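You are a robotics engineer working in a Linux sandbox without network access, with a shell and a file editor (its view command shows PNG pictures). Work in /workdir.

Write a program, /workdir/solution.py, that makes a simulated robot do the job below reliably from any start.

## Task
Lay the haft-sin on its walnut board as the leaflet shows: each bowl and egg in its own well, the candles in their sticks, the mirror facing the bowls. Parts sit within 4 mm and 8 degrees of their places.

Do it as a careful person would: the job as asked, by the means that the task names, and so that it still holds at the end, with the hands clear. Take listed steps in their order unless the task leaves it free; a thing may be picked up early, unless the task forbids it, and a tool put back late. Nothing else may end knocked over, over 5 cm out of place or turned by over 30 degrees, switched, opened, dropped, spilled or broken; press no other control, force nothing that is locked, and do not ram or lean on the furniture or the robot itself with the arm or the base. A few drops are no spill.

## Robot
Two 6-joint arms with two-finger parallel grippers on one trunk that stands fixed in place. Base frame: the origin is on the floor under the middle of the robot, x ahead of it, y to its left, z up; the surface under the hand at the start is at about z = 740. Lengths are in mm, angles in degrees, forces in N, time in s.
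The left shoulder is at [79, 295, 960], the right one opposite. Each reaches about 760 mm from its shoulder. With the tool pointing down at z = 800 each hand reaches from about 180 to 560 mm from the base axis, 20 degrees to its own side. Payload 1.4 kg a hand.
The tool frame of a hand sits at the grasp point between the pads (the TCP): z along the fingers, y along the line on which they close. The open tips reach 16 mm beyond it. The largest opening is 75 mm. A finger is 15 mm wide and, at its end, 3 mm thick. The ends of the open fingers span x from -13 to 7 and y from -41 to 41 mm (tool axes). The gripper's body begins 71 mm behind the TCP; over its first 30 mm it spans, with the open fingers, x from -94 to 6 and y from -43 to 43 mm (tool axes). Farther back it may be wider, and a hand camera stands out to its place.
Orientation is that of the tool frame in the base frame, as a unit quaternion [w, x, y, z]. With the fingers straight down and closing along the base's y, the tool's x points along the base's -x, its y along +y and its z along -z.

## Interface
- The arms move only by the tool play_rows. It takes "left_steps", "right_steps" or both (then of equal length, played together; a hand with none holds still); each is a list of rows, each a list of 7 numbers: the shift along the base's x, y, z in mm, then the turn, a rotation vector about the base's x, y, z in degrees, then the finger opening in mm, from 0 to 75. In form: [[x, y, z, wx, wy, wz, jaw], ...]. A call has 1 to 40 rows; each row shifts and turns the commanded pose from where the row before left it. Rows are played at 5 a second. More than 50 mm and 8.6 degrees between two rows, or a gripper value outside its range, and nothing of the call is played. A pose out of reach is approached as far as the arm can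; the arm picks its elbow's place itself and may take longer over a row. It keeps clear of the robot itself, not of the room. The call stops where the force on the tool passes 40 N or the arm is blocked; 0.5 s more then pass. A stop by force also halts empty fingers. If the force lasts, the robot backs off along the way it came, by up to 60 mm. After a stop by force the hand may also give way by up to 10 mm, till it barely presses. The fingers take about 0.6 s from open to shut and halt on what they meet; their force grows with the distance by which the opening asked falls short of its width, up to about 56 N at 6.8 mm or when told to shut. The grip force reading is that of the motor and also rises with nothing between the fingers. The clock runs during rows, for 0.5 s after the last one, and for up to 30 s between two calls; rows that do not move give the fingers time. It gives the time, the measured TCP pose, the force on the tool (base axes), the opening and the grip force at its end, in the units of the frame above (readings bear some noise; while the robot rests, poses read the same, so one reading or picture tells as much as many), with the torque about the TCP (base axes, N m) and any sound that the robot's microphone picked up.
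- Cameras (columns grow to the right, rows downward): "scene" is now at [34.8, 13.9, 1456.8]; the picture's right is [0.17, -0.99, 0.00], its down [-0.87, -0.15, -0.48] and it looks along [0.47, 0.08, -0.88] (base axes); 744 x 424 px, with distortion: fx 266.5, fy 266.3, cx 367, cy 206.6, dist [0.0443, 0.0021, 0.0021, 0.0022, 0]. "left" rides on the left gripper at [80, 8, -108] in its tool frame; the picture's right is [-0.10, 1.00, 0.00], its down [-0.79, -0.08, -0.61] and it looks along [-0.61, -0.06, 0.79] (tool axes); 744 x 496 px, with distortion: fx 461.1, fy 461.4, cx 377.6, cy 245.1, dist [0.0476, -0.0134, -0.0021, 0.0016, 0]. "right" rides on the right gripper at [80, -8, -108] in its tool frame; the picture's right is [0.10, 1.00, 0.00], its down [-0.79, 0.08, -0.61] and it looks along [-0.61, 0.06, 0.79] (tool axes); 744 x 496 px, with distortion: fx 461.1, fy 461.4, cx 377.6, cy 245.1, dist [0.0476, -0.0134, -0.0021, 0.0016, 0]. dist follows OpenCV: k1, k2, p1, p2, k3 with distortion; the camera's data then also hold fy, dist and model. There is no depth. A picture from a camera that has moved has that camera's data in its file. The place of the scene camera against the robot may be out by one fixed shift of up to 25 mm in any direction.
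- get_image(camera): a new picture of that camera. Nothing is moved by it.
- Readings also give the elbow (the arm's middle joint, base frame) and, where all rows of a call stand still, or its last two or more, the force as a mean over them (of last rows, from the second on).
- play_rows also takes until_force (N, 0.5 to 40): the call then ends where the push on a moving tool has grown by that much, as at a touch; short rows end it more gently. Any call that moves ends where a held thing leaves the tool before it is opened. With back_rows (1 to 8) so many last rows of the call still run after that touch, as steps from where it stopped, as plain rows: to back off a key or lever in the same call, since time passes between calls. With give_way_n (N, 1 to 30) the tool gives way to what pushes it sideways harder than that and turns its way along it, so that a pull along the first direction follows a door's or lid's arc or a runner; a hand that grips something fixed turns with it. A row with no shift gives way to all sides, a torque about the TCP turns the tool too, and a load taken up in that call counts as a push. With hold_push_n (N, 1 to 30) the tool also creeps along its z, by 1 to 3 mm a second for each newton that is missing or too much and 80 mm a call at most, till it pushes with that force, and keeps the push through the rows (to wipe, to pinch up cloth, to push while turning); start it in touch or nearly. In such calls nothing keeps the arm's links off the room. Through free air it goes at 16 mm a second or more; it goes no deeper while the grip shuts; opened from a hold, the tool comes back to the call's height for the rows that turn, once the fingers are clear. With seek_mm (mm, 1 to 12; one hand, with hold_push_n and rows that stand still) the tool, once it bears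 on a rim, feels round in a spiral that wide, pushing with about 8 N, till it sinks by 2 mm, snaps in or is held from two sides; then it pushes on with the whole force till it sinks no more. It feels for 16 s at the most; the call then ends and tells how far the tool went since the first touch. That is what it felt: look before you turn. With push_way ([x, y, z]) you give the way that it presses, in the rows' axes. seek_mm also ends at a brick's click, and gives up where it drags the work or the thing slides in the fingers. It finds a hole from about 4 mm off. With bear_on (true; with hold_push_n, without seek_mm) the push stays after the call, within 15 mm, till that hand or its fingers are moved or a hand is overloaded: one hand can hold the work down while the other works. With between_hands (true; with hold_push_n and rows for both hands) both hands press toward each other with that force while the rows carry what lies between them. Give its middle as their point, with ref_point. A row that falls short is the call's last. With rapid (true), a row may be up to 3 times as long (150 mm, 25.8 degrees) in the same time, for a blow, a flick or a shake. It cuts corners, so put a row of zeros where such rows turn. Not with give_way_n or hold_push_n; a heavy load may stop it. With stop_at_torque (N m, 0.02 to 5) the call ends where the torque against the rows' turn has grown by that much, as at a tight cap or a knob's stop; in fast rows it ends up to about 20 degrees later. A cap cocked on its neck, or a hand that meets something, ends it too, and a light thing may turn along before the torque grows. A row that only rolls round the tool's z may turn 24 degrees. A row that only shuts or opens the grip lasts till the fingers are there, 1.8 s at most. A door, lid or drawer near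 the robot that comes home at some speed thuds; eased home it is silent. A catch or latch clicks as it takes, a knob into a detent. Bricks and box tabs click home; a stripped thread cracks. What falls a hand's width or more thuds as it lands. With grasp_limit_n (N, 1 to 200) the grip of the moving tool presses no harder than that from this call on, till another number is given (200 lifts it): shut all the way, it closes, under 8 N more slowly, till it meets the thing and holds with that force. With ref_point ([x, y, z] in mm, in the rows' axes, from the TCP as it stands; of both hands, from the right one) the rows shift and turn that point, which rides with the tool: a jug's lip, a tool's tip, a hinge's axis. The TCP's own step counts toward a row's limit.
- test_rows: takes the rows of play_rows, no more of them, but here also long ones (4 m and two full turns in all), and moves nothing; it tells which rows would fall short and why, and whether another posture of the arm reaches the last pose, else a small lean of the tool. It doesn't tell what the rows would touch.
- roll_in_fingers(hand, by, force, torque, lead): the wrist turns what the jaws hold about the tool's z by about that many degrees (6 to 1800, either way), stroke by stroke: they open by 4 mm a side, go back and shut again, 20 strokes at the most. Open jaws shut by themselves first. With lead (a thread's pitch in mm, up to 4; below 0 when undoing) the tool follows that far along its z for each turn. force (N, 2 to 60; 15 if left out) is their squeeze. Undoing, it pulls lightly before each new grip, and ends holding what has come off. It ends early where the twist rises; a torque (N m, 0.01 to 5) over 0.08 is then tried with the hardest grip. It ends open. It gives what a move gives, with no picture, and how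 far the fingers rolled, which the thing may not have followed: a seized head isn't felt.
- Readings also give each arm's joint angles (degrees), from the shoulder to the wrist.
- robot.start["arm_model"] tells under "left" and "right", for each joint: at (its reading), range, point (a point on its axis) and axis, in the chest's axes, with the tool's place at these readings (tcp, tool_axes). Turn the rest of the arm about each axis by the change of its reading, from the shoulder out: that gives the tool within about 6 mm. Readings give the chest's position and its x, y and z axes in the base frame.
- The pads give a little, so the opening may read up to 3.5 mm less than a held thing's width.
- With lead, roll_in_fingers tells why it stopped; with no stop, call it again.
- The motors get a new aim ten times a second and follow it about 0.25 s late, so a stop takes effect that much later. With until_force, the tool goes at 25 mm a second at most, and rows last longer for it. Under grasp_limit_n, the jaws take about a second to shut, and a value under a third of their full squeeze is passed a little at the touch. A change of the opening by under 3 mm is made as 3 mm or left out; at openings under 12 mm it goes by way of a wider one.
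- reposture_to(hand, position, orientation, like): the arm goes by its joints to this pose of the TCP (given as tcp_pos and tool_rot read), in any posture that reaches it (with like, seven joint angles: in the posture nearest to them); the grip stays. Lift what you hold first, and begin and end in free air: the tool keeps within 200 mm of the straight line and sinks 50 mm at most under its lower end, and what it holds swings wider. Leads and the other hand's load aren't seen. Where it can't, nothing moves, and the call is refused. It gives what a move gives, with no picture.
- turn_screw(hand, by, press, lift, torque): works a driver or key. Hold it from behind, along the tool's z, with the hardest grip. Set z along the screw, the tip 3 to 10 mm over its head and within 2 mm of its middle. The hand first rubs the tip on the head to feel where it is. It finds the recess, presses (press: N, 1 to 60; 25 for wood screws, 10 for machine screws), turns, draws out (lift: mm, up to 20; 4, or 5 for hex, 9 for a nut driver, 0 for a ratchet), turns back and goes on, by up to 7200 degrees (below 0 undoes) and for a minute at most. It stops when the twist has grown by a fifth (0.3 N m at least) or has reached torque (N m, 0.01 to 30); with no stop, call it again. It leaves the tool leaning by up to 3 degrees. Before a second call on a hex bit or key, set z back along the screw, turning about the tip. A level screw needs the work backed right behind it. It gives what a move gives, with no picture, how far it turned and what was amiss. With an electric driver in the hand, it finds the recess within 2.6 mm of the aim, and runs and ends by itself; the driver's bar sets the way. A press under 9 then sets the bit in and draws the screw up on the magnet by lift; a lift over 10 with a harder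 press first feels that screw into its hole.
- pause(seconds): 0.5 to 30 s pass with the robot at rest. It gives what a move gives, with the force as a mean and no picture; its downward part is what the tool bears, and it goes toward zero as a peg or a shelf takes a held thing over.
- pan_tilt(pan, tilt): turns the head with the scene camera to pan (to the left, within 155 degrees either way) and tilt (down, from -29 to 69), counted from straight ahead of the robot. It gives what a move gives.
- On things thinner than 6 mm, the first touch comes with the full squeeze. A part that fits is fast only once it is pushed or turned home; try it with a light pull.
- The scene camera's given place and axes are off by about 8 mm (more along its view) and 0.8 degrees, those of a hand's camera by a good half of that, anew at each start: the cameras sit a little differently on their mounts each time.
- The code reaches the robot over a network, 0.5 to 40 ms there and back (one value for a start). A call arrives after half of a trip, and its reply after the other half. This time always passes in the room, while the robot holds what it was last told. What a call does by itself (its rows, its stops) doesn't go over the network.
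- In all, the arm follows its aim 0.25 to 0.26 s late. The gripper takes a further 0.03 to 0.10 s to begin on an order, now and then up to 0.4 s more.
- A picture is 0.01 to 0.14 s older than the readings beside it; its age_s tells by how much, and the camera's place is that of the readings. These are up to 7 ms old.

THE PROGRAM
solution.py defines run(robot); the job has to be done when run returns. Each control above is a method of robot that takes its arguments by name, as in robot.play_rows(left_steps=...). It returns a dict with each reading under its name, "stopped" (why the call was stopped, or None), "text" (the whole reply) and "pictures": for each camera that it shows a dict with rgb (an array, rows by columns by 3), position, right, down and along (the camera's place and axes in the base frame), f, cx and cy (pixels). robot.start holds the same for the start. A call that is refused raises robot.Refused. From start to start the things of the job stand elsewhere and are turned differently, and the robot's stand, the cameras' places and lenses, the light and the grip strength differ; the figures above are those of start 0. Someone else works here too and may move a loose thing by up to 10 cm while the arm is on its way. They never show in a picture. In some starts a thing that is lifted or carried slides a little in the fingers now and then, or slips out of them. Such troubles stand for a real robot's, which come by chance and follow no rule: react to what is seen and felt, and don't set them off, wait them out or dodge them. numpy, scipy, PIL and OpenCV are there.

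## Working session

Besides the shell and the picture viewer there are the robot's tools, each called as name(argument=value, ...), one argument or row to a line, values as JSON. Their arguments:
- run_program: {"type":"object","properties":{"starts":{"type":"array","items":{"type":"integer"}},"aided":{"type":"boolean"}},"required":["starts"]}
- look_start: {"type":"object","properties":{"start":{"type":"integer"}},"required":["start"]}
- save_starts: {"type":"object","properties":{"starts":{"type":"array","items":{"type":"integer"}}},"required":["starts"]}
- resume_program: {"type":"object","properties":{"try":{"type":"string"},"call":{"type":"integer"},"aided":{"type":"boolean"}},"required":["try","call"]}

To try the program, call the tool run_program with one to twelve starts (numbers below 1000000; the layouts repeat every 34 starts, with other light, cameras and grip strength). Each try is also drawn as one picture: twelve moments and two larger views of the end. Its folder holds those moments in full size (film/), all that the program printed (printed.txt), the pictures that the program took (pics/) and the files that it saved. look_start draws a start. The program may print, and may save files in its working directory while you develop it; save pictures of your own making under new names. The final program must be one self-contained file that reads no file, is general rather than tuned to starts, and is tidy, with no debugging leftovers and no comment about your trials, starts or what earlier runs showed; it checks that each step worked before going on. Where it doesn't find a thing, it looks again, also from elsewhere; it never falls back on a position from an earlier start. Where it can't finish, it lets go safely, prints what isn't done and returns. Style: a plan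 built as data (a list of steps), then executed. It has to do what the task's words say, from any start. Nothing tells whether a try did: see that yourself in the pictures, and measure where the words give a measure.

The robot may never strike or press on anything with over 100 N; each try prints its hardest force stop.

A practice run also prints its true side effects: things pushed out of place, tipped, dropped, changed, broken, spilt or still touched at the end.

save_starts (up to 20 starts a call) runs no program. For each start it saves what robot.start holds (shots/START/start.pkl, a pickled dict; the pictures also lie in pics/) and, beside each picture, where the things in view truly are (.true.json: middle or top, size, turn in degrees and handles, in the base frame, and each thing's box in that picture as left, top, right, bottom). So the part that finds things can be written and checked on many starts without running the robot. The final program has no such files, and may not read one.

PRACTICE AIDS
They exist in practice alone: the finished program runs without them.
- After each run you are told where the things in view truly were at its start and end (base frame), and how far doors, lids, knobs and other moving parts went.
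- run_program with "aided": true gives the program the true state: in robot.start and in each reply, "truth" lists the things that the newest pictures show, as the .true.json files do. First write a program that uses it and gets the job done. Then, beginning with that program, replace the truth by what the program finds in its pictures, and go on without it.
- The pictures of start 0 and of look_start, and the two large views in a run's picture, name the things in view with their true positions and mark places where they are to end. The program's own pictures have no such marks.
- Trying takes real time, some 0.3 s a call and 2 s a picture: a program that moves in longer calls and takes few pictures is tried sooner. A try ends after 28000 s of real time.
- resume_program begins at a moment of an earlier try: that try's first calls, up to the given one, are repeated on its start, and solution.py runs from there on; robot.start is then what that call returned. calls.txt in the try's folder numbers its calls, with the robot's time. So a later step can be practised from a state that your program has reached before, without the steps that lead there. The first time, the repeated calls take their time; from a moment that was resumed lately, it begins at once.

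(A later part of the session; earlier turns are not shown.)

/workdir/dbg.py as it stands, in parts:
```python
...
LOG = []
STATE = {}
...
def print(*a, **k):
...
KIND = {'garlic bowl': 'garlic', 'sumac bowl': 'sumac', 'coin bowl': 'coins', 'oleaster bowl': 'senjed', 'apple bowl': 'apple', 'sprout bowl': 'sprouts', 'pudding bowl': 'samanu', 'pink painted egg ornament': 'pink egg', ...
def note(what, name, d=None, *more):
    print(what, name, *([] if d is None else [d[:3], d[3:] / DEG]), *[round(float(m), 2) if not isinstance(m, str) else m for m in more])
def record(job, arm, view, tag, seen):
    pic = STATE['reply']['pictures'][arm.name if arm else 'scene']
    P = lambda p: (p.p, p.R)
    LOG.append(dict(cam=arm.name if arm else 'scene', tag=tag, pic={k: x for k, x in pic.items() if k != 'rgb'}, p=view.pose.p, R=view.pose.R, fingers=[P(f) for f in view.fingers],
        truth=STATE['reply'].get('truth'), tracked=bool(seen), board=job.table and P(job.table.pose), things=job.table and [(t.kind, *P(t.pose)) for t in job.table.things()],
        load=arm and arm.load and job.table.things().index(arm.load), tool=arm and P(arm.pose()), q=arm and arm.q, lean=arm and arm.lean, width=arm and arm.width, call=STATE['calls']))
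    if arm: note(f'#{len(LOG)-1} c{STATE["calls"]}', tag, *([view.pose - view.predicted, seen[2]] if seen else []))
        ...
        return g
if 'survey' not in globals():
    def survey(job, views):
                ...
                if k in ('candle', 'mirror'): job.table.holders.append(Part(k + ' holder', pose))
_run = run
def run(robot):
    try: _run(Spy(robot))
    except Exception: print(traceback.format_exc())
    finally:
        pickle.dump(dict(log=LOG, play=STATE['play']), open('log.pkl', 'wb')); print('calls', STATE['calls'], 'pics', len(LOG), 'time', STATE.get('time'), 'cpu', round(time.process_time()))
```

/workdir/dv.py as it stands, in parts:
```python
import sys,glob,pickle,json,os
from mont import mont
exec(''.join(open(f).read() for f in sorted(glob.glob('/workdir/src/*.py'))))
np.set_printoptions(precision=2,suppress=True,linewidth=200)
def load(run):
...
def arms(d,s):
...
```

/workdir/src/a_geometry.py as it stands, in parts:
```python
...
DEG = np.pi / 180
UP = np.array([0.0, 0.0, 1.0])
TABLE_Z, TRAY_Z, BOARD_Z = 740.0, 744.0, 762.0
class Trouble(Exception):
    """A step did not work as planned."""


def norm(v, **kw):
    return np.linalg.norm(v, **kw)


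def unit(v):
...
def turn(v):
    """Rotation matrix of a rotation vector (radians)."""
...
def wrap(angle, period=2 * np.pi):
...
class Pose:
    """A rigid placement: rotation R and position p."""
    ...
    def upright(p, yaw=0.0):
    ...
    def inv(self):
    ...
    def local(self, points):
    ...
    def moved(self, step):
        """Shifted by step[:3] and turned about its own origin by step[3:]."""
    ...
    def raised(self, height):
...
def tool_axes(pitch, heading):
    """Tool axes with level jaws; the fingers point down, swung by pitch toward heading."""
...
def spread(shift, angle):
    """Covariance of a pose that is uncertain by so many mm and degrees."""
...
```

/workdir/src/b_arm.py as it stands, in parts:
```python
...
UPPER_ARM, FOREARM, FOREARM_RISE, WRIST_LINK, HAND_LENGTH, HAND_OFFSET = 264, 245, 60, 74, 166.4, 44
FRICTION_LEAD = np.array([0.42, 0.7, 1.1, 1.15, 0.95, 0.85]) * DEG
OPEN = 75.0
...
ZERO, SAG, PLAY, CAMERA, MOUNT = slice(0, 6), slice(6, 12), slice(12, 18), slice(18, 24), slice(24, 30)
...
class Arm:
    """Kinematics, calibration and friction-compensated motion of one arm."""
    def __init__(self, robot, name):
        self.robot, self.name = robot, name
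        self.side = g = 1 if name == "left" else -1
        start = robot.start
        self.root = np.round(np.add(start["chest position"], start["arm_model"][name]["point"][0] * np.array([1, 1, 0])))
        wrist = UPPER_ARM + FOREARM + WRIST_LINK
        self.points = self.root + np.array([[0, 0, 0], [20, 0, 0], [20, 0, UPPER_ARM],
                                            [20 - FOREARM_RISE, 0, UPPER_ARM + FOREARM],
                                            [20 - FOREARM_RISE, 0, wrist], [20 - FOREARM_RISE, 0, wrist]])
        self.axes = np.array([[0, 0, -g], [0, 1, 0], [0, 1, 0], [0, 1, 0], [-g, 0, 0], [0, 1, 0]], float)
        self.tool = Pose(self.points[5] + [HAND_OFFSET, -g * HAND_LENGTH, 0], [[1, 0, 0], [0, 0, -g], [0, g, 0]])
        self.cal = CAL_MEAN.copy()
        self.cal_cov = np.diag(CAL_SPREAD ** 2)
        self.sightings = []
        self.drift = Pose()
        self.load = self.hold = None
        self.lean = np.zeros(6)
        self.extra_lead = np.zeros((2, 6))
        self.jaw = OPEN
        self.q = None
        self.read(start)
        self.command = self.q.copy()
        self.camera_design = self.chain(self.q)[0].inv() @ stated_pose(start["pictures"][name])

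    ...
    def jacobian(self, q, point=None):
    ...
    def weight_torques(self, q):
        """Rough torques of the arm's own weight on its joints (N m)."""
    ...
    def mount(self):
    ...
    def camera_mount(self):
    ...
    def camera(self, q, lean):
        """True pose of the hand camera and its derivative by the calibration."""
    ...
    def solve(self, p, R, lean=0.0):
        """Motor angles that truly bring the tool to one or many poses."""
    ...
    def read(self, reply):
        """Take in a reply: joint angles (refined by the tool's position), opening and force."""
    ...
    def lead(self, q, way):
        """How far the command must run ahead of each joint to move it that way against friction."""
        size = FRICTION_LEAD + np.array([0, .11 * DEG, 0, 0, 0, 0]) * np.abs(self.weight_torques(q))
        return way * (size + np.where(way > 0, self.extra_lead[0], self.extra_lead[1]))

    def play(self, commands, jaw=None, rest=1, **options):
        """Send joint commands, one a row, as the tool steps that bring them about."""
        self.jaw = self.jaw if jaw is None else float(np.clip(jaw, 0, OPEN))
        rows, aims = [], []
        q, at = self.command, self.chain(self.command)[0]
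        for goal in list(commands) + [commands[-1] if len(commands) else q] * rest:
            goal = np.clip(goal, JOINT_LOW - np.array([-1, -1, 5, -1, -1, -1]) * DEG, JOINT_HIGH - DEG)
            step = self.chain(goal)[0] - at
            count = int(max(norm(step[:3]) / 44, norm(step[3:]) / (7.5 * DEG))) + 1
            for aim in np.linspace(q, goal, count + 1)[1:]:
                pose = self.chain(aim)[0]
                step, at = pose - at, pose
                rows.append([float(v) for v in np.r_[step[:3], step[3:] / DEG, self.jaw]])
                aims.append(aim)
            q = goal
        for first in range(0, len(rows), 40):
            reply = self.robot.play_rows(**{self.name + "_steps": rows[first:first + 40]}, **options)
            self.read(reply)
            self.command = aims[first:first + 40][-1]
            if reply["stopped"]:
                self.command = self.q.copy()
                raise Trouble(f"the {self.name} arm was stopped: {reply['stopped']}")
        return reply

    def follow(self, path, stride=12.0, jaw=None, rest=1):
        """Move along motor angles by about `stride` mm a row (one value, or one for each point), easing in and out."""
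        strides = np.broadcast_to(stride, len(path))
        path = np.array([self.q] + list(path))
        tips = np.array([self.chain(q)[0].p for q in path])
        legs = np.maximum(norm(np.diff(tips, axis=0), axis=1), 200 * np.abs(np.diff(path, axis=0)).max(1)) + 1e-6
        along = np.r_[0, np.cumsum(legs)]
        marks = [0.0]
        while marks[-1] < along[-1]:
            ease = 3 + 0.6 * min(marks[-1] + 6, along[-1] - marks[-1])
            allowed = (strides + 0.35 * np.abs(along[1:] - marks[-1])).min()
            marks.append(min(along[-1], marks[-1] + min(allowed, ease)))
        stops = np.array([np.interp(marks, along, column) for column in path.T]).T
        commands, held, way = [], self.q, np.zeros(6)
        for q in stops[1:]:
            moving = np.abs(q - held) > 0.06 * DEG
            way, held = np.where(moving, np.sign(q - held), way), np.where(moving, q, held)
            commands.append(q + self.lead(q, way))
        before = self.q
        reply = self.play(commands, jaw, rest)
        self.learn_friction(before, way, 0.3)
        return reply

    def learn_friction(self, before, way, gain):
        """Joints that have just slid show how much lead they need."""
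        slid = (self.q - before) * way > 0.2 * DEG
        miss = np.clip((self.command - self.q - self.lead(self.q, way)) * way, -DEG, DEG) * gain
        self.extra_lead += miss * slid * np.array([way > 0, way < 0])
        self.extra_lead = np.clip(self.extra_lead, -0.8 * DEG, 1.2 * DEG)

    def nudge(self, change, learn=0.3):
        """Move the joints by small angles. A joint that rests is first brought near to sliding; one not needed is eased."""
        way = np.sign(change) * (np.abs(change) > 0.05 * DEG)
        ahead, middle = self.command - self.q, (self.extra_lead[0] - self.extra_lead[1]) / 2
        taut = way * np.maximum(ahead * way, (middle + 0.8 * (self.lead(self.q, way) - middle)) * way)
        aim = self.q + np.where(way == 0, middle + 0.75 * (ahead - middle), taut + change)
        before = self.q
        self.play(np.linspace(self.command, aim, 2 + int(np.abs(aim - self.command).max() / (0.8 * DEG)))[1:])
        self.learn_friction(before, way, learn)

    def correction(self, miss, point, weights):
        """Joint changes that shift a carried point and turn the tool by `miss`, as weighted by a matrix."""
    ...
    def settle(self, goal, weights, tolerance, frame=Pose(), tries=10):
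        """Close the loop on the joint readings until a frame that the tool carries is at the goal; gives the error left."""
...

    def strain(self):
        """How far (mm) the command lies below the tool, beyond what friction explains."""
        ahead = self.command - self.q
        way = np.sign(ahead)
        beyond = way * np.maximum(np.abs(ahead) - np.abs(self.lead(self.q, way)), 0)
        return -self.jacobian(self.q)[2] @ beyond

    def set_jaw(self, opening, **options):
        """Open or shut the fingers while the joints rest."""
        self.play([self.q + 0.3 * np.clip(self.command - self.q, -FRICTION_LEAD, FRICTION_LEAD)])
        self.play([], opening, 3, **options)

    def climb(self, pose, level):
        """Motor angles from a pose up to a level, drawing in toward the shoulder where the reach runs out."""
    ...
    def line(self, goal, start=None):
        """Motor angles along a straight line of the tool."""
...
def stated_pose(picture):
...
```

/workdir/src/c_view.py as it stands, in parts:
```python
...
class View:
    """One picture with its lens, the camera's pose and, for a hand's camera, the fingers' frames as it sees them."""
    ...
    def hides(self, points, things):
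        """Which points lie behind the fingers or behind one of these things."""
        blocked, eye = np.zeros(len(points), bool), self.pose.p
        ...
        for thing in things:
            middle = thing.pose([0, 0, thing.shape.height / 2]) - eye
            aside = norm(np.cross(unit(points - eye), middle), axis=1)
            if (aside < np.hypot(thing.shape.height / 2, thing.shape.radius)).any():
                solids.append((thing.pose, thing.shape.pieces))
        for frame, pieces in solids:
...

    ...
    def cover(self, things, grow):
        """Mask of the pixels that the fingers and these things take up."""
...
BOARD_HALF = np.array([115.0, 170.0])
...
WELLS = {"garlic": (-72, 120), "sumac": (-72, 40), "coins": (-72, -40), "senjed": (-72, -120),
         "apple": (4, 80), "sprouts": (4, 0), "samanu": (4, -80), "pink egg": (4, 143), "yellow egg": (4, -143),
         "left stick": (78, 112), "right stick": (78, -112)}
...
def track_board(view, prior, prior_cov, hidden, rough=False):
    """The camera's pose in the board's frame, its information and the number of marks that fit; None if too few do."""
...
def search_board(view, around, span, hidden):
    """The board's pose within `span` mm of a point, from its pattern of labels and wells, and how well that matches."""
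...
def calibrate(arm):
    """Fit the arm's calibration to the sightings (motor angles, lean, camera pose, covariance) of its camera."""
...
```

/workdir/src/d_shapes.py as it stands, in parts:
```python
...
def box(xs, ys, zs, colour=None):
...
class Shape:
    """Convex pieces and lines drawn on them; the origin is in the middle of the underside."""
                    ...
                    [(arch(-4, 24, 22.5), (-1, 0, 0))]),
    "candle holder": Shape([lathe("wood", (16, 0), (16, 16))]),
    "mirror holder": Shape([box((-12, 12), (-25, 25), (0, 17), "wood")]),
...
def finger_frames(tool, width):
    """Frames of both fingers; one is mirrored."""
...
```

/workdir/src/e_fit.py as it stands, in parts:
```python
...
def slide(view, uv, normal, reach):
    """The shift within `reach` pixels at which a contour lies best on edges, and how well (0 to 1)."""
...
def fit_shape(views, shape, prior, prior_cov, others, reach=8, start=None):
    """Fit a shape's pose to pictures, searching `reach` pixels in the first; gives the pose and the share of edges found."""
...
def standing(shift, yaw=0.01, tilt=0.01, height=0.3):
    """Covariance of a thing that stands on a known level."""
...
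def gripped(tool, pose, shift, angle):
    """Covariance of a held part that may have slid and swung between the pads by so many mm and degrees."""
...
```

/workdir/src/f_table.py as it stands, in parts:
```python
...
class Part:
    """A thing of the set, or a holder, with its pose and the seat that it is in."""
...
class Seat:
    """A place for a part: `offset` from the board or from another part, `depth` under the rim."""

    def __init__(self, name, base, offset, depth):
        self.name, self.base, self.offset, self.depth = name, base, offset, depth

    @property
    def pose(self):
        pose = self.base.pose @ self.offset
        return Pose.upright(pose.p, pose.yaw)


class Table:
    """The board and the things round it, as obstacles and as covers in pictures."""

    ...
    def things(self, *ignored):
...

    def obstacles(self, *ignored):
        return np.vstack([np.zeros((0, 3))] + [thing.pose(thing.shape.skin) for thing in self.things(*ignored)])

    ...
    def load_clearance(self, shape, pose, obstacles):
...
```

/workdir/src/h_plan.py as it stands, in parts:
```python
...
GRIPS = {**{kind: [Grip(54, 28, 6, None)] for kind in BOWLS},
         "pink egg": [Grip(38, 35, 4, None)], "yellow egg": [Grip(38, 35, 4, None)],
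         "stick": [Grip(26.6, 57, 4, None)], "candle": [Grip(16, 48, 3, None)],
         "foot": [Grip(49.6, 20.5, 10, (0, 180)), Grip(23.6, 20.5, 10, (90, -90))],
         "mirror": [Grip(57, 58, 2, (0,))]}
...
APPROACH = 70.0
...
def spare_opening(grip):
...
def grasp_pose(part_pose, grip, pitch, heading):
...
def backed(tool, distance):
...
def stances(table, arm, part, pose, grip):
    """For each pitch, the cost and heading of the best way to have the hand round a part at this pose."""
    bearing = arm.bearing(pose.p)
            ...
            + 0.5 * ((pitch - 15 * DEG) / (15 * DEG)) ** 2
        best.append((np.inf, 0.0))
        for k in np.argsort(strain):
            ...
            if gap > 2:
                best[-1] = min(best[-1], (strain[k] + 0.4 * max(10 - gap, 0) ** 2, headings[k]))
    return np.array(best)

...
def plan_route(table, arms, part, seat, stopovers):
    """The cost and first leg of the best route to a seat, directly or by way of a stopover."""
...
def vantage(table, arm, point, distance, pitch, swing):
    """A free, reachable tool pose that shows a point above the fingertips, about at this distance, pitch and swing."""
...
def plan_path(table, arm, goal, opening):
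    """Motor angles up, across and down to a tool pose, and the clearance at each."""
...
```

```bash
cd /workdir; python3 - <<'EOF'
import glob,json,numpy as np
for n in ('mirror','foot'):
    Y=[]
    for s in range(34):
        T=[]
        for f in glob.glob(f'shots/{s}/**/*.true.json',recursive=True):
            d=json.load(open(f)); T+= d if isinstance(d,list) else d.get('things',[])
        m=[t for t in T if (n=='mirror' and t['name']=='arched mirror') or (n=='foot' and 'foot' in t['name'])]
        Y.append(round(m[0]['yaw']+90) if m else None)
    print(n,Y)
print(T[0])
EOF
python3 - <<'EOF'
s=open('/workdir/src/b_arm.py').read()
s=s.replace("FRICTION_LEAD = np.array([0.42, 0.7, 1.1, 1.15, 0.95, 0.85]) * DEG","""# How far a joint's command must run ahead of it: for friction, for friction per N m of load, and for sag per N m.
FRICTION_LEAD, LOAD_LEAD, SAG_LEAD = np.array([[0.45, 0.9, 1.0, 1.15, 1.0, 0.8], [0, .055, 0, 0, 0, 0], [0, -.035, -.04, 0, 0, 0]]) * DEG""")
a=s.index("        size = FRICTION_LEAD + np.array");b=s.index("    def play(self")
s=s[:a]+"""        torques = self.weight_torques(q)
        half = np.maximum(FRICTION_LEAD + LOAD_LEAD * np.abs(torques) + self.extra_lead.mean(0), 0.2 * DEG)
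        return SAG_LEAD * torques + (self.extra_lead[0] - self.extra_lead[1]) / 2 + way * half

"""+s[b:]
s=s.replace("self.command - self.q, (self.extra_lead[0] - self.extra_lead[1]) / 2\n","self.command - self.q, self.lead(self.q, 0)\n")
s=s.replace("np.clip(self.extra_lead, -0.8 * DEG, 1.2 * DEG)","np.clip(self.extra_lead, -DEG, DEG)")
a=s.index("        ahead = self.command - self.q\n        way = np.sign(ahead)");b=s.index("    def set_jaw")
s=s[:a]+"""        ahead = self.command - self.q
        return -self.jacobian(self.q)[2] @ (ahead - np.clip(ahead, self.lead(self.q, -1), self.lead(self.q, 1)))

"""+s[b:]
s=s.replace("""        self.play([self.q + 0.3 * np.clip(self.command - self.q, -FRICTION_LEAD, FRICTION_LEAD)])
""","""        self.play(np.linspace(self.command, self.q + self.lead(self.q, 0), 3)[1:])
""")
open('/workdir/src/b_arm.py','w').write(s)
EOF
grep -n "lead" src/b_arm.py
```

```text
mirror [-2, 0, -1, -3, 0, 0, 0, -6, 2, 0, -3, 0, -5, 1, -1, 0, 0, -2, 1, 5, 0, -6, 0, -2, -7, 4, 2, 1, -6, 4, 3, 1, 2, 0]
foot [34, -11, -1, -3, 0, 235, -77, -6, 2, 101, -3, 0, -5, 101, -1, 0, 89, -25, 1, 5, 0, -6, 0, -2, 74, 4, -27, 1, 179, 4, 3, 1, 185, 0]
{'name': 'walnut haft-sin board', 'centre': [415.0, -14.0, 751.0], 'size': [340.0, 230.0, 22.0], 'yaw': -92.0, 'tilt': 0, 'foot_top_z': [740.0, 762.0], 'box': [324, 175, 441, 253]}
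38:        self.extra_lead = np.zeros((2, 6))
138:    def lead(self, q, way):
141:        half = np.maximum(FRICTION_LEAD + LOAD_LEAD * np.abs(torques) + self.extra_lead.mean(0), 0.2 * DEG)
142:        return SAG_LEAD * torques + (self.extra_lead[0] - self.extra_lead[1]) / 2 + way * half
185:            commands.append(q + self.lead(q, way))
192:        """Joints that have just slid show how much lead they need."""
194:        miss = np.clip((self.command - self.q - self.lead(self.q, way)) * way, -DEG, DEG) * gain
195:        self.extra_lead += miss * slid * np.array([way > 0, way < 0])
196:        self.extra_lead = np.clip(self.extra_lead, -DEG, DEG)
201:        ahead, middle = self.command - self.q, self.lead(self.q, 0)
202:        taut = way * np.maximum(ahead * way, (middle + 0.8 * (self.lead(self.q, way) - middle)) * way)
227:        return -self.jacobian(self.q)[2] @ (ahead - np.clip(ahead, self.lead(self.q, -1), self.lead(self.q, 1)))
231:        self.play(np.linspace(self.command, self.q + self.lead(self.q, 0), 3)[1:])
```

```bash
cd /workdir; python3 - <<'EOF'
s=open('src/a_geometry.py').read()
s=s.replace('''    """A step did not work as planned."""
''','''    """A step did not work as planned."""


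class Stopped(Trouble):
    """The robot cut a move short."""
''')
open('src/a_geometry.py','w').write(s)
s=open('src/b_arm.py').read()
s=s.replace('raise Trouble(f"the {self.name} arm was stopped','raise Stopped(f"the {self.name} arm was stopped')
s=s.replace('''        strides = np.broadcast_to(stride, len(path))
        path = np.array([self.q] + list(path))
''','''        strides = np.broadcast_to(stride, len(path))
        path = np.array([self.q] + list(path))
        if not np.isfinite(path).all():
            raise Trouble("a pose is out of reach")
''')
s=s.replace("        self.load = self.hold = None\n","        self.load = self.hold = self.load_width = None\n")
s=s.replace('''    def strain(self):''','''    def holding(self):
        return self.load is not None and abs(self.width - self.load_width) < 5

    def load_pose(self):
        return self.pose() @ self.hold

    def shoulder_arc(self, point):
        """How a carried point shifts and turns for each mm that the shoulder alone lifts it, and the shoulder's angle for that."""
        arc = self.jacobian(self.q + self.cal[ZERO], self.mount.local(point))[:, 1]
        return arc / arc[2], 1 / arc[2]

    def strain(self):''')
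open('src/b_arm.py','w').write(s)
s=open('src/d_shapes.py').read()
s=s.replace('''    "candle holder":''','''    "board": Shape([box(BOARD_HALF[0] * np.array([-1, 1]), BOARD_HALF[1] * np.array([-1, 1]), (-22, -1.6))]),
    "candle holder":''')
open('src/d_shapes.py','w').write(s)
s=open('src/f_table.py').read()
s=s.replace('''    def obstacles(self''','''    def covers(self, *ignored):
        return self.things(*ignored) + [Part("board", self.pose)]

    def obstacles(self''')
s=s.replace('''    def __init__(self, name, base, offset, depth):
        self.name, self.base, self.offset, self.depth = name, base, offset, depth

    @property
    def pose(self):
        pose = self.base.pose @ self.offset
        return Pose.upright(pose.p, pose.yaw)
''','''    def __init__(self, name, base, offset, depth):
        self.name, self.base, self.offset, self.depth = name, base, offset, depth

    def on(self, base_pose):
        pose = base_pose @ self.offset
        return Pose.upright(pose.p, pose.yaw)

    @property
    def pose(self):
        return self.on(self.base.pose)
''')
open('src/f_table.py','w').write(s)
s=open('src/c_view.py').read()
s=s.replace('''            aside = norm(np.cross(unit(points - eye), middle), axis=1)
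            if (aside < np.hypot''','''            aside = norm(np.cross(unit(points - eye), middle), axis=1)
            if (aside < 3 + np.hypot''')
open('src/c_view.py','w').write(s)
s=open('src/h_plan.py').read()
s=s.replace("(strain[k] + 0.4 * max(10 - gap, 0) ** 2, headings[k]))","(strain[k] + 0.4 * max(10 - gap, 0) ** 2, headings[k] - pose.yaw))")
s=s.replace('"""For each pitch, the cost and heading of the best way','"""For each pitch, the cost and heading (from the part\'s own) of the best way')
s=s.replace("best.append((np.inf, 0.0))","best.append((np.inf, 0.0))")
open('src/h_plan.py','w').write(s)
EOF
cat > src/i_job.py <<'EOF'
# ---------------------------------------------------------------- looking about

# Views for calibration and search: a point in the board's frame (y toward the arm's side), distance, pitch, swing.
BOARD_VIEWS = [((-40, 0), 430, 0, 0), ((30, -60), 310, 25, -20), ((-60, 90), 280, 0, 25),
               ((-20, 20), 280, 38, 10), ((50, 60), 310, 15, -45), ((-20, 0), 215, 20, 0)]
TRAY_VIEWS = [((-70, 300), 370, 0, 0), ((60, 270), 350, 15, 15), ((50, 370), 350, 15, -20)]
SEARCH_VIEWS = [(330, 5, 0), (300, 20, 25), (300, 20, -30), (420, 0, 0), (270, 30, 0)]


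class Lookout:
    """Moves the hands about and keeps the picture of the table up to date."""

    def __init__(self, robot):
        self.robot = robot
        self.arms = [Arm(robot, "left"), Arm(robot, "right")]
        self.table, self.busy = None, None

    def park(self, arm):
        goal = Pose([230, 500 * arm.side, 990], tool_axes(10 * DEG, 45 * DEG * arm.side))
        if self.table:
            self.travel(arm, goal, OPEN)
        else:
            arm.follow(np.linspace(arm.q, arm.solve(goal.p, goal.R), 10)[1:], 45, OPEN)
        self.busy = None

    def travel(self, arm, goal, jaw=None):
        """Go to a tool pose round the obstacles, once the other arm is out of the way."""
        if self.busy not in (arm, None):
            self.park(self.busy)
        self.busy = arm
        path, gaps = plan_path(self.table, arm, goal, max(arm.width, jaw or 0))
        arm.follow(path, np.clip(1.2 * gaps, 10, 45), jaw)

    def look(self, arm, touching=False, afresh=False):
        """A picture from a hand. Where it shows the board, the hand's place is corrected by it."""
        arm.drift = Pose()
        picture = self.robot.get_image(camera=arm.name)["pictures"][arm.name]
        if arm.load:
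            arm.load.pose = arm.load_pose()
        (camera, slope), board = arm.camera(arm.q, arm.lean), self.table.pose
        view = View(picture, camera, finger_frames(arm.camera_mount.inv(), arm.width))
        axes = np.kron(np.eye(2), board.R)
        cov = axes.T @ (slope @ arm.cal_cov @ slope.T + spread(1.5 if touching else 0.45, 0.12)) @ axes
        hidden, prior = view.cover(self.table.things(), 5), board.inv() @ camera
        if afresh or not arm.sightings:
            prior, cov = search_board(view, board.p, 120, hidden)[0].inv() @ camera, spread(25, 5)
        seen = track_board(view, prior, 2 * cov, hidden, afresh or len(arm.sightings) < 6)
        view.predicted = view.pose  # dbg
        if seen and afresh and norm((board @ seen[0]).p - camera.p) > 5:
            self.table.shift(camera @ seen[0].inv())
        elif seen:
            view.pose = board @ seen[0]
            if not touching:
                own_cov = axes @ np.linalg.inv(seen[1] + np.linalg.inv(spread(30, 5))) @ axes.T
                arm.sightings.append((arm.q, arm.lean, view.pose, own_cov))
                calibrate(arm)
            arm.drift = view.pose @ arm.camera(arm.q, arm.lean)[0].inv()
        view.on_board = bool(seen)
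        record(self, arm, view, seen)  # dbg
        return view

    def look_at(self, arm, point, distance, pitch, swing, afresh=False):
        self.travel(arm, vantage(self.table, arm, point, distance, pitch, swing * arm.side), None if arm.load else OPEN)
        return self.look(arm, afresh=afresh)

    def nearer_arm(self, point):
        return self.busy if self.busy and abs(point[1]) < 120 else self.arms[int(point[1] < 0)]

    def prepare(self):
        """Find the board, calibrate both arms on it, and find the parts."""
        for arm in self.arms:
            self.park(arm)
        picture = self.robot.get_image(camera="scene")["pictures"]["scene"]
        view = View(picture, stated_pose(picture))
        record(self, None, view, None)  # dbg
        pose, match = search_board(view, [450, 0], 300, view.cover([], 0))
        print("board", pose.p, pose.yaw / DEG, match)  # dbg
        self.table = Table(pose)
        views = []
        for arm in self.arms:
            for (x, y), *stance in BOARD_VIEWS + TRAY_VIEWS:
                views.append(self.look_at(arm, pose([x, y * arm.side, 0]), *stance))
        survey(self, views)

    def refit(self, view, part, shift, reach):
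        """Measure a standing part anew; false if it isn't about where it was."""
        yaw = 0.01 if GRIPS[part.kind][0].headings is None else shift
        pose, share = fit_shape([view], part.shape, part.pose, standing(shift, yaw), self.table.covers(part), reach)
        note("refit", part.kind, pose - part.pose, share)  # dbg
        if share > 0.42:
            self.table.move(part, pose)
        return share > 0.42

    def search(self, part):
        """Look from ever more sides for a part that isn't where it was thought to be."""
        spot, views = np.r_[part.pose.p[:2], TRAY_Z], []
        arm, part.seat = self.nearer_arm(spot), None
        for stance in SEARCH_VIEWS:
            views.append(self.look_at(arm, spot, *stance))
            if len(views) > 1 and relocate(self, views, part):
                return
        raise Trouble(f"the {part.kind} can't be found")


# ---------------------------------------------------------------- picking and placing

GRIP_FORCE = 35
# Square parts enter by one corner, set back from its walls: how far (mm) along their x and y, and how tilted (degrees).
CORNER_FIRST = {"foot": ((2.5, 2.5), (5, 3)), "mirror": ((0, 2), (0, 4))}
AIM_SHIFTS = [0, 0, 1.5, -1.5, 3, -3]


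def corner_first(part, pose):
    """The pose in which a part's lowest corner is at the level of `pose`, and the way it must then slide."""
    (x, y), (tilt_x, tilt_y) = CORNER_FIRST.get(part.kind, ((0, 0), (0, 0)))
    way = turn(UP * wrap(pose.yaw, np.pi)) @ [x, y, 0]
    tilted = pose.moved(np.r_[-way, turn(UP * wrap(pose.yaw, np.pi)) @ [-tilt_y * DEG, tilt_x * DEG, 0]])
    return tilted.raised(pose.p[2] - tilted(part.shape.points)[:, 2].min()), way


class Job(Lookout):
    def measure_hold(self, arm, view):
        """Find how the part lies in the fingers."""
        part, tool, covers = arm.load, arm.pose(), self.table.covers(arm.load)
        expected, best = tool @ arm.hold, (None, 0.3)
        for shift, angle, reach in ((2, 3, 10), (6, 10, 36)):
            pose, share = fit_shape([view], part.shape, expected, gripped(tool, expected, shift, angle), covers, reach)
            note("hold", part.kind, np.kron(np.eye(2), tool.R.T) @ (pose - expected), share)  # dbg
            best = max(best, (pose, share), key=lambda fit: fit[1])
            if share > 0.55:
                break
        part.pose = best[0] or expected
        arm.hold = tool.inv() @ part.pose

    def sight_seat(self, view, seat):
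        """Where a picture shows a seat."""
        base = seat.base
        if base is self.table:
            return seat.pose
        cov = standing(1.2, 1.2 if base.kind in CORNER_FIRST else 0.01, 0.2, 0.8 if view.on_board else 1.5)
        pose, share = fit_shape([view], base.shape, base.pose, cov, self.table.covers(base), 8)
        note("seat", base.kind, pose - base.pose, share)  # dbg
        return seat.on(pose if share > 0.4 else base.pose)

    def pick(self, part, leg):
        arm, grip = leg.arm, leg.grip
        for _ in range(3):
            planned = grasp_pose(part.pose, grip, leg.pitch, part.pose.yaw + leg.pick_heading)
            self.travel(arm, backed(planned, APPROACH), spare_opening(grip))
            if not self.refit(self.look(arm), part, 6, 30):
                raise Trouble(f"the {part.kind} isn't where it was")
            goal = grasp_pose(part.pose, grip, leg.pitch, part.pose.yaw + leg.pick_heading)
            if norm(goal.p - planned.p) < 10:
                break
        arm.follow(np.r_[arm.line(backed(goal, 35)), arm.line(backed(goal, 5), backed(goal, 35))])
        error = arm.settle(goal, np.diag([1, 1, 1, 30, 30, 40 if grip.headings else 8]), 1.3)
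        if error > 5:
            raise Trouble(f"the hand doesn't get to the {part.kind}")
        arm.set_jaw(0, grasp_limit_n=GRIP_FORCE)
        note("grasp", part.kind, arm.pose() - goal, error, arm.width)  # dbg
        if abs(arm.width + 0.5 - grip.width) > 4:
            raise Trouble(f"the grip missed the {part.kind}")
        arm.load, arm.load_width, arm.hold, part.seat = part, arm.width, arm.pose().inv() @ part.pose, None
        standing_pose = part.pose
        view, tool = self.look(arm, touching=True), arm.pose()
        cov = standing(1.5, 1.5 if grip.headings else 0.01, 0.7, 1.0)
        pose, share = fit_shape([view], part.shape, standing_pose, cov, self.table.covers(part), 8)
        note("gripped", part.kind, np.kron(np.eye(2), tool.R.T) @ (pose - standing_pose), share)  # dbg
        arm.hold = tool.inv() @ (pose if share > 0.4 else standing_pose)
        arm.follow(arm.line(tool.raised(30)), 8)

    def aim(self, arm, seat, spin, shift):
        """Hold the part just over its seat, so that lowering the shoulder alone takes it in. Gives the goal and the entry."""
        part = arm.load
        yaw_weight = 45 if part.kind in CORNER_FIRST else 8
        tolerance = 0.8 if part.kind == "candle" else 1.1 if seat.depth else 3
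        for look in range(4):
            view = self.look(arm)
            self.measure_hold(arm, view)
            goal = (self.sight_seat(view, seat) @ spin).moved(shift * unit((seat.pose.p - view.pose.p) * [1, 1, 0]))
            entry = corner_first(part, goal.raised(seat.depth))[0] if seat.depth else goal
            arc = arm.shoulder_arc(entry.p)[0]
            weights = np.diag([1, 1, 0.3, 30, 30, yaw_weight]) @ (np.eye(6) - np.outer(arc - np.eye(6)[2], np.eye(6)[2]))
            start = entry.moved(5 * arc)
            note("aim", seat.name, part.pose - start, norm(weights @ (start - part.pose)))  # dbg
            if norm(weights @ (start - part.pose)) < tolerance * (1 + 0.2 * look):
                break
            arm.settle(start, weights, 0.7 * tolerance, arm.hold)
        return goal, entry

    def insert(self, arm, seat, goal, entry):
        """Lower the part to the rim, slide its corner home if it has one, and press it down."""
        part, weights = arm.load, np.diag([1, 1, 1, 30, 30, 30])
        for _ in range(10):
            height = arm.load_pose().p[2] - entry.p[2] + 2.5
            if height < 0 or arm.strain() > 7:
                break
            arm.nudge(np.eye(6)[1] * -min(height + 1, 3) * arm.shoulder_arc(entry.p)[1], learn=0)
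            note("  lower", "", arm.load_pose() - entry, arm.strain(), *arm.force)  # dbg
        way = corner_first(part, goal)[1]
        for _ in range(4 if way.any() and seat.depth else 0):
            now = arm.load_pose()
            miss = entry.moved(2.2 * way) - now
            miss[:3] = *np.clip(miss[:2], -2, 2), -2 if arm.strain() < 4 else 0
            arm.nudge(arm.correction(miss, now.p, weights), learn=0)
            note("  slide", "", arm.load_pose() - goal, arm.strain(), *arm.force)  # dbg
        entered = False
        for _ in range(20):
            now = arm.load_pose()
            height = now.p[2] - goal.p[2]
            if not entered and height < seat.depth - 4.5:
                entered, goal = True, goal.moved((now.p - goal.p) * [0.5, 0.5, 0])
            if height < -4 or arm.strain() > (6 if height < 0.5 else 18 if entered and seat.depth > 10 else 10):
                break
            miss = (goal - now) * [0.6, 0.6, 0, 0.6, 0.6, 0.6] - 3 * np.eye(6)[2]
            arm.nudge(arm.correction(miss, now.p, weights), learn=0)
            note("  press", "", arm.load_pose() - goal, arm.strain(), *arm.force)  # dbg

    def place(self, leg):
        """Carry the held part to its seat and let go once it is seen to be in."""
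        arm, seat, part = leg.arm, leg.seat, leg.arm.load
        spin = Pose.upright((0, 0, 0), leg.place_heading - leg.pick_heading)
        self.travel(arm, (seat.pose @ spin).raised(seat.depth + 15) @ arm.hold.inv())
        for shift in AIM_SHIFTS:
            try:
                self.insert(arm, seat, *self.aim(arm, seat, spin, shift))
            except Stopped:
                if not arm.holding():
                    raise
            view = self.look(arm, touching=True)
            self.measure_hold(arm, view)
            height = part.pose.p[2] - self.sight_seat(view, seat).p[2]
            note("pressed", seat.name, part.pose - seat.pose @ spin, height)  # dbg
            if height < 3.3 or not seat.depth:
                arm.set_jaw(arm.load_width + 16)
                part.pose, part.seat, arm.load = seat.pose, seat, None
                arm.follow(arm.line(backed(arm.pose(), APPROACH)))
                return
            arm.follow(arm.line(arm.pose().raised(max(seat.depth - height, 0) + 10)), 4)
        raise Trouble(f"the {part.kind} doesn't go into its place")

    def is_seated(self, view, part):
        turnable = 1.5 if part.kind in CORNER_FIRST else 0.01
        cov = standing(2, turnable, 1.5, 2) if part.seat.depth else standing(3, 2 * turnable, 0.01, 1)
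        pose, share = fit_shape([view], part.shape, part.seat.pose, cov, self.table.covers(part), 14)
        miss = pose - part.seat.pose
        note("seated?", part.kind, miss, share)  # dbg
        return share > 0.4 and (norm(miss[:3]) < 4 and norm(miss[3:]) < 6 * DEG or not part.seat.depth)

    def confirm(self, arm, part):
        """Check that a part stayed in its seat, from where the hand is and if need be from elsewhere."""
        if not self.is_seated(self.look(arm), part) and not any(
                self.is_seated(self.look_at(arm, part.pose([0, 0, 20]), 230, 15, swing), part) for swing in (0, 30)):
            raise Trouble(f"the {part.kind} didn't stay in its place")

    def recover(self, leg, part, home):
        """After a failed leg: put down what is held, get the hand clear and find the part again."""
        arm = leg.arm
        if arm.holding():
            try:
                arm.follow(arm.climb(arm.pose(), arm.pose().p[2] + 20), 6)
                return self.place(leg._replace(seat=home, place_heading=leg.pick_heading))
            except Trouble:
                if arm.holding():
                    self.set_down(arm)
        arm.load = None
        if arm.jaw < 10 < arm.width:
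            arm.set_jaw(arm.width + 16)
        arm.follow(arm.climb(arm.pose(), arm.pose().p[2] + 50), 8)
        self.search(part)

    def set_down(self, arm):
        """Lower what is held till it bears on something."""
        for _ in range(60):
            if arm.strain() > 9 or not arm.holding():
                break
            arm.nudge(arm.correction(-4 * np.eye(6)[2], arm.pose().p, np.diag([1, 1, 1, 30, 30, 30])), learn=0)

    def stopovers(self, part, seat):
        """Places where a part can rest for the other hand, or for another grip."""
        if part.kind == "mirror":
            return []
        if part.kind == "candle":
            taken = [p.seat.base for p in self.table.parts if p.seat] + [seat.base]
            return [Seat("stopover", p, seat.offset, seat.depth) for p in self.table.parts if p.kind == "stick" and p not in taken]
        spots = [Seat("stopover", self.table, Pose((x, y, 0)), 0) for x in (-38, -72) for y in (0, 80, -80)]
        obstacles = self.table.obstacles(part)
        return [s for s in spots if self.table.load_clearance(part.shape, s.pose.raised(10), obstacles) > 8]

    def carry_out(self, step):
        """Bring a part of the step's kind into the step's place, in as many legs and tries as it takes."""
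        base = self.table if step.base is None else self.table.part_in(step.base)
        if base is None:
            raise Trouble(f"the {step.base} isn't in place")
        seat = Seat(step.name, base, Pose(step.offset), step.depth)
        for _ in range(7):
            loose = [p for p in self.table.parts if p.kind == step.kind and (p.seat is None or p.seat.name == "stopover")]
            routes = [(*plan_route(self.table, self.arms, p, seat, self.stopovers(p, seat)), p) for p in loose]
            cost, leg, part = min(routes, key=lambda route: route[0], default=(np.inf, None, None))
            if cost == np.inf:
                raise Trouble(f"no {step.kind} can be reached")
            print("==", seat.name, leg.arm.name, round(leg.pitch / DEG), leg.seat.name, round(cost))  # dbg
            home = self.table.resting_place(part)
            try:
                self.pick(part, leg)
                self.place(leg)
                self.confirm(leg.arm, part)
                if leg.seat is seat:
                    return
            except Trouble as trouble:
                print(f"{step.name}: {trouble}; trying again")
                self.recover(leg, part, home)
        raise Trouble("too many tries have failed")


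# ---------------------------------------------------------------- the plan

# A step: the place's name, the kind of part, what it stands in (None: the board), where, and how deep.
Step = namedtuple("Step", "name kind base offset depth")


def in_well(name, kind=None):
    return Step(name, kind or name, None, (*WELLS[name], -8), 8)


PLAN = [in_well("left stick", "stick"), in_well("right stick", "stick"), Step("foot", "foot", None, (82, 0, -8), 8),
        Step("left candle", "candle", "left stick", (0, 0, 53.5), 14.5),
        Step("right candle", "candle", "right stick", (0, 0, 53.5), 14.5),
        Step("mirror", "mirror", "foot", (0, 0, 7), 16.5),
        in_well("apple"), in_well("sprouts"), in_well("samanu"), in_well("pink egg"), in_well("yellow egg"),
        in_well("garlic"), in_well("sumac"), in_well("coins"), in_well("senjed")]


def run(robot):
    job = Job(robot)
    job.prepare()
    for step in PLAN:
        try:
            job.carry_out(step)
        except Trouble as trouble:
            print(f"Not done: {step.name} ({trouble})")
    job.park(job.busy)


EOF
python3 - <<'EOF'
s=open('/workdir/src/f_table.py').read()
s=s.replace('''    def covers(self''','''    def part_in(self, name):
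        return next((part for part in self.parts if part.seat and part.seat.name == name), None)

    def holder_of(self, part):
        return next((holder for holder in self.holders if norm(holder.pose.p - part.pose.p) < 5), None)

    def resting_place(self, part):
        """The seat to which a part can be put back."""
        holder = self.holder_of(part)
        if holder:
            return Seat("stopover", holder, Pose(), holder.shape.height)
        return part.seat or Seat("stopover", self, self.pose.inv() @ part.pose, 0)

    def move(self, part, pose):
        """Note a part's new pose; its holder goes with it."""
        holder = self.holder_of(part)
        if holder:
            holder.pose = pose
        part.pose = pose

    def shift(self, pose):
        """Note the board's new pose; what is seated goes with it."""
        self.pose = Pose.upright([*pose.p[:2], BOARD_Z], pose.yaw)
        for part in 2 * [part for part in self.parts if part.seat and part.pose.p[2] > TRAY_Z + 5]:
            part.pose = part.seat.pose

    def covers(self''')
open('/workdir/src/f_table.py','w').write(s)
s=open('/workdir/dbg.py').read()
s=s.replace("def record(job, arm, view, tag, seen):\n","import sys\ndef record(job, arm, view, seen):\n    f = sys._getframe(2); tag = f.f_code.co_name; tag += ' ' + (f.f_locals['part'].kind if 'part' in f.f_locals else '')\n")
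a=s.index("if 'survey' not in globals():");b=s.index("_run = run")
s=s[:a]+'''def true_parts(job, entries):
    T = []
    for e in entries[::-1]:
        for t in e['truth']:
            if not any(u['name'] == t['name'] and norm(np.subtract(u['centre'], t['centre'])) < 3 for u in T): T.append(t)
    B = [t for e in LOG for t in e['truth'] if 'board' in t['name']][-1]
    to = job.table.pose @ Pose.upright(np.array(B['centre']) + [0, 0, 11], (B['yaw'] + 90) * DEG).inv()
    return [(KIND[t['name']], to @ Pose.upright([*t['centre'][:2], t['foot_top_z'][0]], (t['yaw'] + 90) * DEG), t) for t in T if t['name'] in KIND]
if 'survey' not in globals():
    def survey(job, views):
        for k, pose, t in true_parts(job, LOG):
            job.table.parts.append(Part(k, pose))
            if k in ('candle', 'mirror'): job.table.holders.append(Part(k + ' holder', pose))
    def relocate(job, views, part):
        found = [(pose, t) for k, pose, t in true_parts(job, LOG[-2:]) if k == part.kind and not any(p is not part and p.kind == k and norm(p.pose.p - pose.p) < 12 for p in job.table.parts)]
        print('RELOCATE', part.kind, part.pose.p, [t for _, t in found])
        if not found or found[0][1]['tilt'] > 20: return False
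        job.table.move(part, found[0][0]); return True
'''+s[b:]
s=s.replace("dict(log=LOG, play=STATE['play'])","dict(log=LOG, play=STATE['play'], start={k: v for k, v in robot.start.items() if k != 'pictures'} | {'pictures': {c: {a: b for a, b in p.items() if a != 'rgb'} for c, p in robot.start['pictures'].items()}})")
open('/workdir/dbg.py','w').write(s)
EOF
./build.sh src/*.py dbg.py
```

```text
1486 solution.py
```

run_program(
  starts=[33,0,5],
  aided=true,
)

```text
start 33: the program ran to its end; ended at 936 s after 705 calls; force stops 0; side effects: none; picture: runs/016_start33/film.png
truly, at the start (base frame, mm): walnut haft-sin board middle [415.0, -14.0, 751.0], turned -92.0 degrees; garlic bowl middle [338.0, 262.0, 772.0], turned -90.0 degrees; sumac bowl middle [420.0, 383.0, 764.0], turned -90.0 degrees; coin bowl middle [502.0, 262.0, 766.0], turned -90.0 degrees; oleaster bowl middle [338.0, 348.0, 768.0], turned -90.0 degrees; apple bowl middle [420.0, 227.0, 779.0], turned -90.0 degrees; sprout bowl middle [502.0, 348.0, 774.0], turned -90.0 degrees; pudding bowl middle [420.0, 305.0, 762.0], turned -90.0 degrees; pink painted egg ornament middle [337.0, -375.0, 776.0], turned -90.0 degrees; brass candlestick middle [415.0, -247.0, 778.0], turned -90.0 degrees; red candle middle [495.0, -245.0, 786.0], turned -90.0 degrees; yellow painted egg ornament middle [337.0, -275.0, 776.0], turned -90.0 degrees; brass candlestick middle [395.0, -400.0, 778.0], turned 21.0 degrees; red candle middle [495.0, -405.0, 786.0], turned -90.0 degrees; brass mirror foot middle [415.0, -325.0, 756.0], turned -90.0 degrees; arched mirror middle [508.0, -325.0, 801.0], turned -90.0 degrees
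truly, at the end (base frame, mm): walnut haft-sin board middle [415.0, -14.0, 751.0], turned -92.0 degrees; garlic bowl middle [348.0, 109.0, 782.0], turned -116.0 degrees; sumac bowl middle [344.0, 30.0, 774.0], turned -146.0 degrees; coin bowl middle [341.0, -50.0, 776.0], turned -137.0 degrees; oleaster bowl middle [338.0, -130.0, 778.0], turned -158.0 degrees; apple bowl middle [422.0, 65.0, 789.0], turned -52.0 degrees; sprout bowl middle [420.0, -13.0, 784.0], turned -101.0 degrees; pudding bowl middle [416.0, -93.0, 772.0], turned -179.0 degrees; pink painted egg ornament middle [425.0, 129.0, 786.0], turned -27.0 degrees; brass candlestick middle [497.0, 94.0, 788.0], turned -58.0 degrees; red candle middle [498.0, 95.0, 852.0], turned -57.0 degrees; yellow painted egg ornament middle [414.0, -157.0, 786.0], turned -76.0 degrees; brass candlestick middle [489.0, -130.0, 788.0], turned 58.0 degrees; red candle middle [489.0, -130.0, 849.0], turned -63.0 degrees; brass mirror foot middle [498.0, -16.0, 766.0], turned -92.0 degrees; arched mirror middle [498.0, -17.0, 819.0], turned -92.0 degrees

start 0: the program ran to its end; ended at 1430 s after 1139 calls; force stops 0; side effects: none; picture: runs/016_start0/film.png
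truly, at the start (base frame, mm): walnut haft-sin board middle [420.0, 90.0, 751.0], turned -90.0 degrees; garlic bowl middle [328.0, 362.0, 772.0], turned -81.0 degrees; sumac bowl middle [391.0, 494.0, 764.0], turned -81.0 degrees; coin bowl middle [490.0, 387.0, 766.0], turned -81.0 degrees; oleaster bowl middle [315.0, 447.0, 768.0], turned -81.0 degrees; apple bowl middle [415.0, 340.0, 779.0], turned -81.0 degrees; sprout bowl middle [473.0, 492.0, 774.0], turned -104.0 degrees; pudding bowl middle [403.0, 417.0, 762.0], turned -81.0 degrees; pink painted egg ornament middle [322.0, -264.0, 776.0], turned -92.0 degrees; brass candlestick middle [405.0, -139.0, 778.0], turned -92.0 degrees; red candle middle [485.0, -140.0, 786.0], turned -92.0 degrees; yellow painted egg ornament middle [326.0, -164.0, 776.0], turned -92.0 degrees; brass candlestick middle [399.0, -295.0, 778.0], turned -92.0 degrees; red candle middle [479.0, -300.0, 786.0], turned -92.0 degrees; brass mirror foot middle [422.0, -213.0, 756.0], turned -56.0 degrees; arched mirror middle [495.0, -221.0, 801.0], turned -92.0 degrees
truly, at the end (base frame, mm): walnut haft-sin board middle [420.0, 90.0, 751.0], turned -90.0 degrees; garlic bowl middle [348.0, 210.0, 782.0], turned -110.0 degrees; sumac bowl middle [348.0, 131.0, 774.0], turned -139.0 degrees; coin bowl middle [349.0, 50.0, 776.0], turned -148.0 degrees; oleaster bowl middle [348.0, -29.0, 778.0], turned -157.0 degrees; apple bowl middle [424.0, 170.0, 789.0], turned -136.0 degrees; sprout bowl middle [424.0, 91.0, 784.0], turned -121.0 degrees; pudding bowl middle [424.0, 11.0, 772.0], turned -177.0 degrees; pink painted egg ornament middle [275.0, -322.0, 776.0], turned -115.0 degrees; brass candlestick middle [498.0, 203.0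, 788.0], turned -53.0 degrees; red candle middle [499.0, 203.0, 850.0], turned -59.0 degrees; yellow painted egg ornament middle [424.0, -54.0, 786.0], turned -76.0 degrees; brass candlestick middle [418.0, -307.0, 761.0], turned -86.0 degrees; red candle middle [479.0, -303.0, 759.0], turned -87.0 degrees; brass mirror foot middle [503.0, 91.0, 766.0], turned -89.0 degrees; arched mirror middle [503.0, 91.0, 819.0], turned -89.0 degrees

start 5: the program ran to its end; ended at 1500 s after 1141 calls; force stops 0; side effects: none; picture: runs/016_start5/film.png
truly, at the start (base frame, mm): walnut haft-sin board middle [472.0, 84.0, 751.0], turned -89.0 degrees; garlic bowl middle [397.0, 381.0, 772.0], turned -95.0 degrees; sumac bowl middle [489.0, 495.0, 764.0], turned -95.0 degrees; oleaster bowl middle [404.0, 466.0, 768.0], turned -95.0 degrees; apple bowl middle [476.0, 339.0, 779.0], turned -95.0 degrees; sprout bowl middle [590.0, 485.0, 774.0], turned 71.0 degrees; pudding bowl middle [482.0, 417.0, 762.0], turned -95.0 degrees; pink painted egg ornament middle [387.0, -275.0, 776.0], turned -90.0 degrees; brass candlestick middle [465.0, -147.0, 778.0], turned -90.0 degrees; red candle middle [545.0, -145.0, 786.0], turned -90.0 degrees; yellow painted egg ornament middle [387.0, -175.0, 776.0], turned -90.0 degrees; brass candlestick middle [465.0, -303.0, 778.0], turned -90.0 degrees; red candle middle [545.0, -305.0, 786.0], turned -90.0 degrees; brass mirror foot middle [488.0, -209.0, 756.0], turned 145.0 degrees; arched mirror middle [558.0, -225.0, 801.0], turned -90.0 degrees; cream bowl tray middle [482.0, 417.0, 745.0], turned -95.0 degrees
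truly, at the end (base frame, mm): walnut haft-sin board middle [472.0, 84.0, 751.0], turned -89.0 degrees; garlic bowl middle [397.0, 203.0, 782.0], turned -122.0 degrees; sumac bowl middle [400.0, 123.0, 774.0], turned -144.0 degrees; coin bowl middle [400.0, 43.0, 776.0], turned -35.0 degrees; oleaster bowl middle [401.0, -37.0, 778.0], turned -162.0 degrees; apple bowl middle [474.0, 165.0, 789.0], turned -126.0 degrees; sprout bowl middle [475.0, 85.0, 784.0], turned 56.0 degrees; pudding bowl middle [477.0, 6.0, 772.0], turned -173.0 degrees; pink painted egg ornament middle [474.0, 228.0, 786.0], turned -86.0 degrees; brass candlestick middle [549.0, 198.0, 788.0], turned -55.0 degrees; red candle middle [550.0, 197.0, 851.0], turned -61.0 degrees; yellow painted egg ornament middle [337.0, -184.0, 762.0], turned -93.0 degrees; brass candlestick middle [477.0, -300.0, 762.0], turned -110.0 degrees; red candle middle [536.0, -317.0, 757.0], turned -106.0 degrees; brass mirror foot middle [554.0, 86.0, 766.0], turned -89.0 degrees; arched mirror middle [611.0, 92.0, 764.0], turned -89.0 degrees
```

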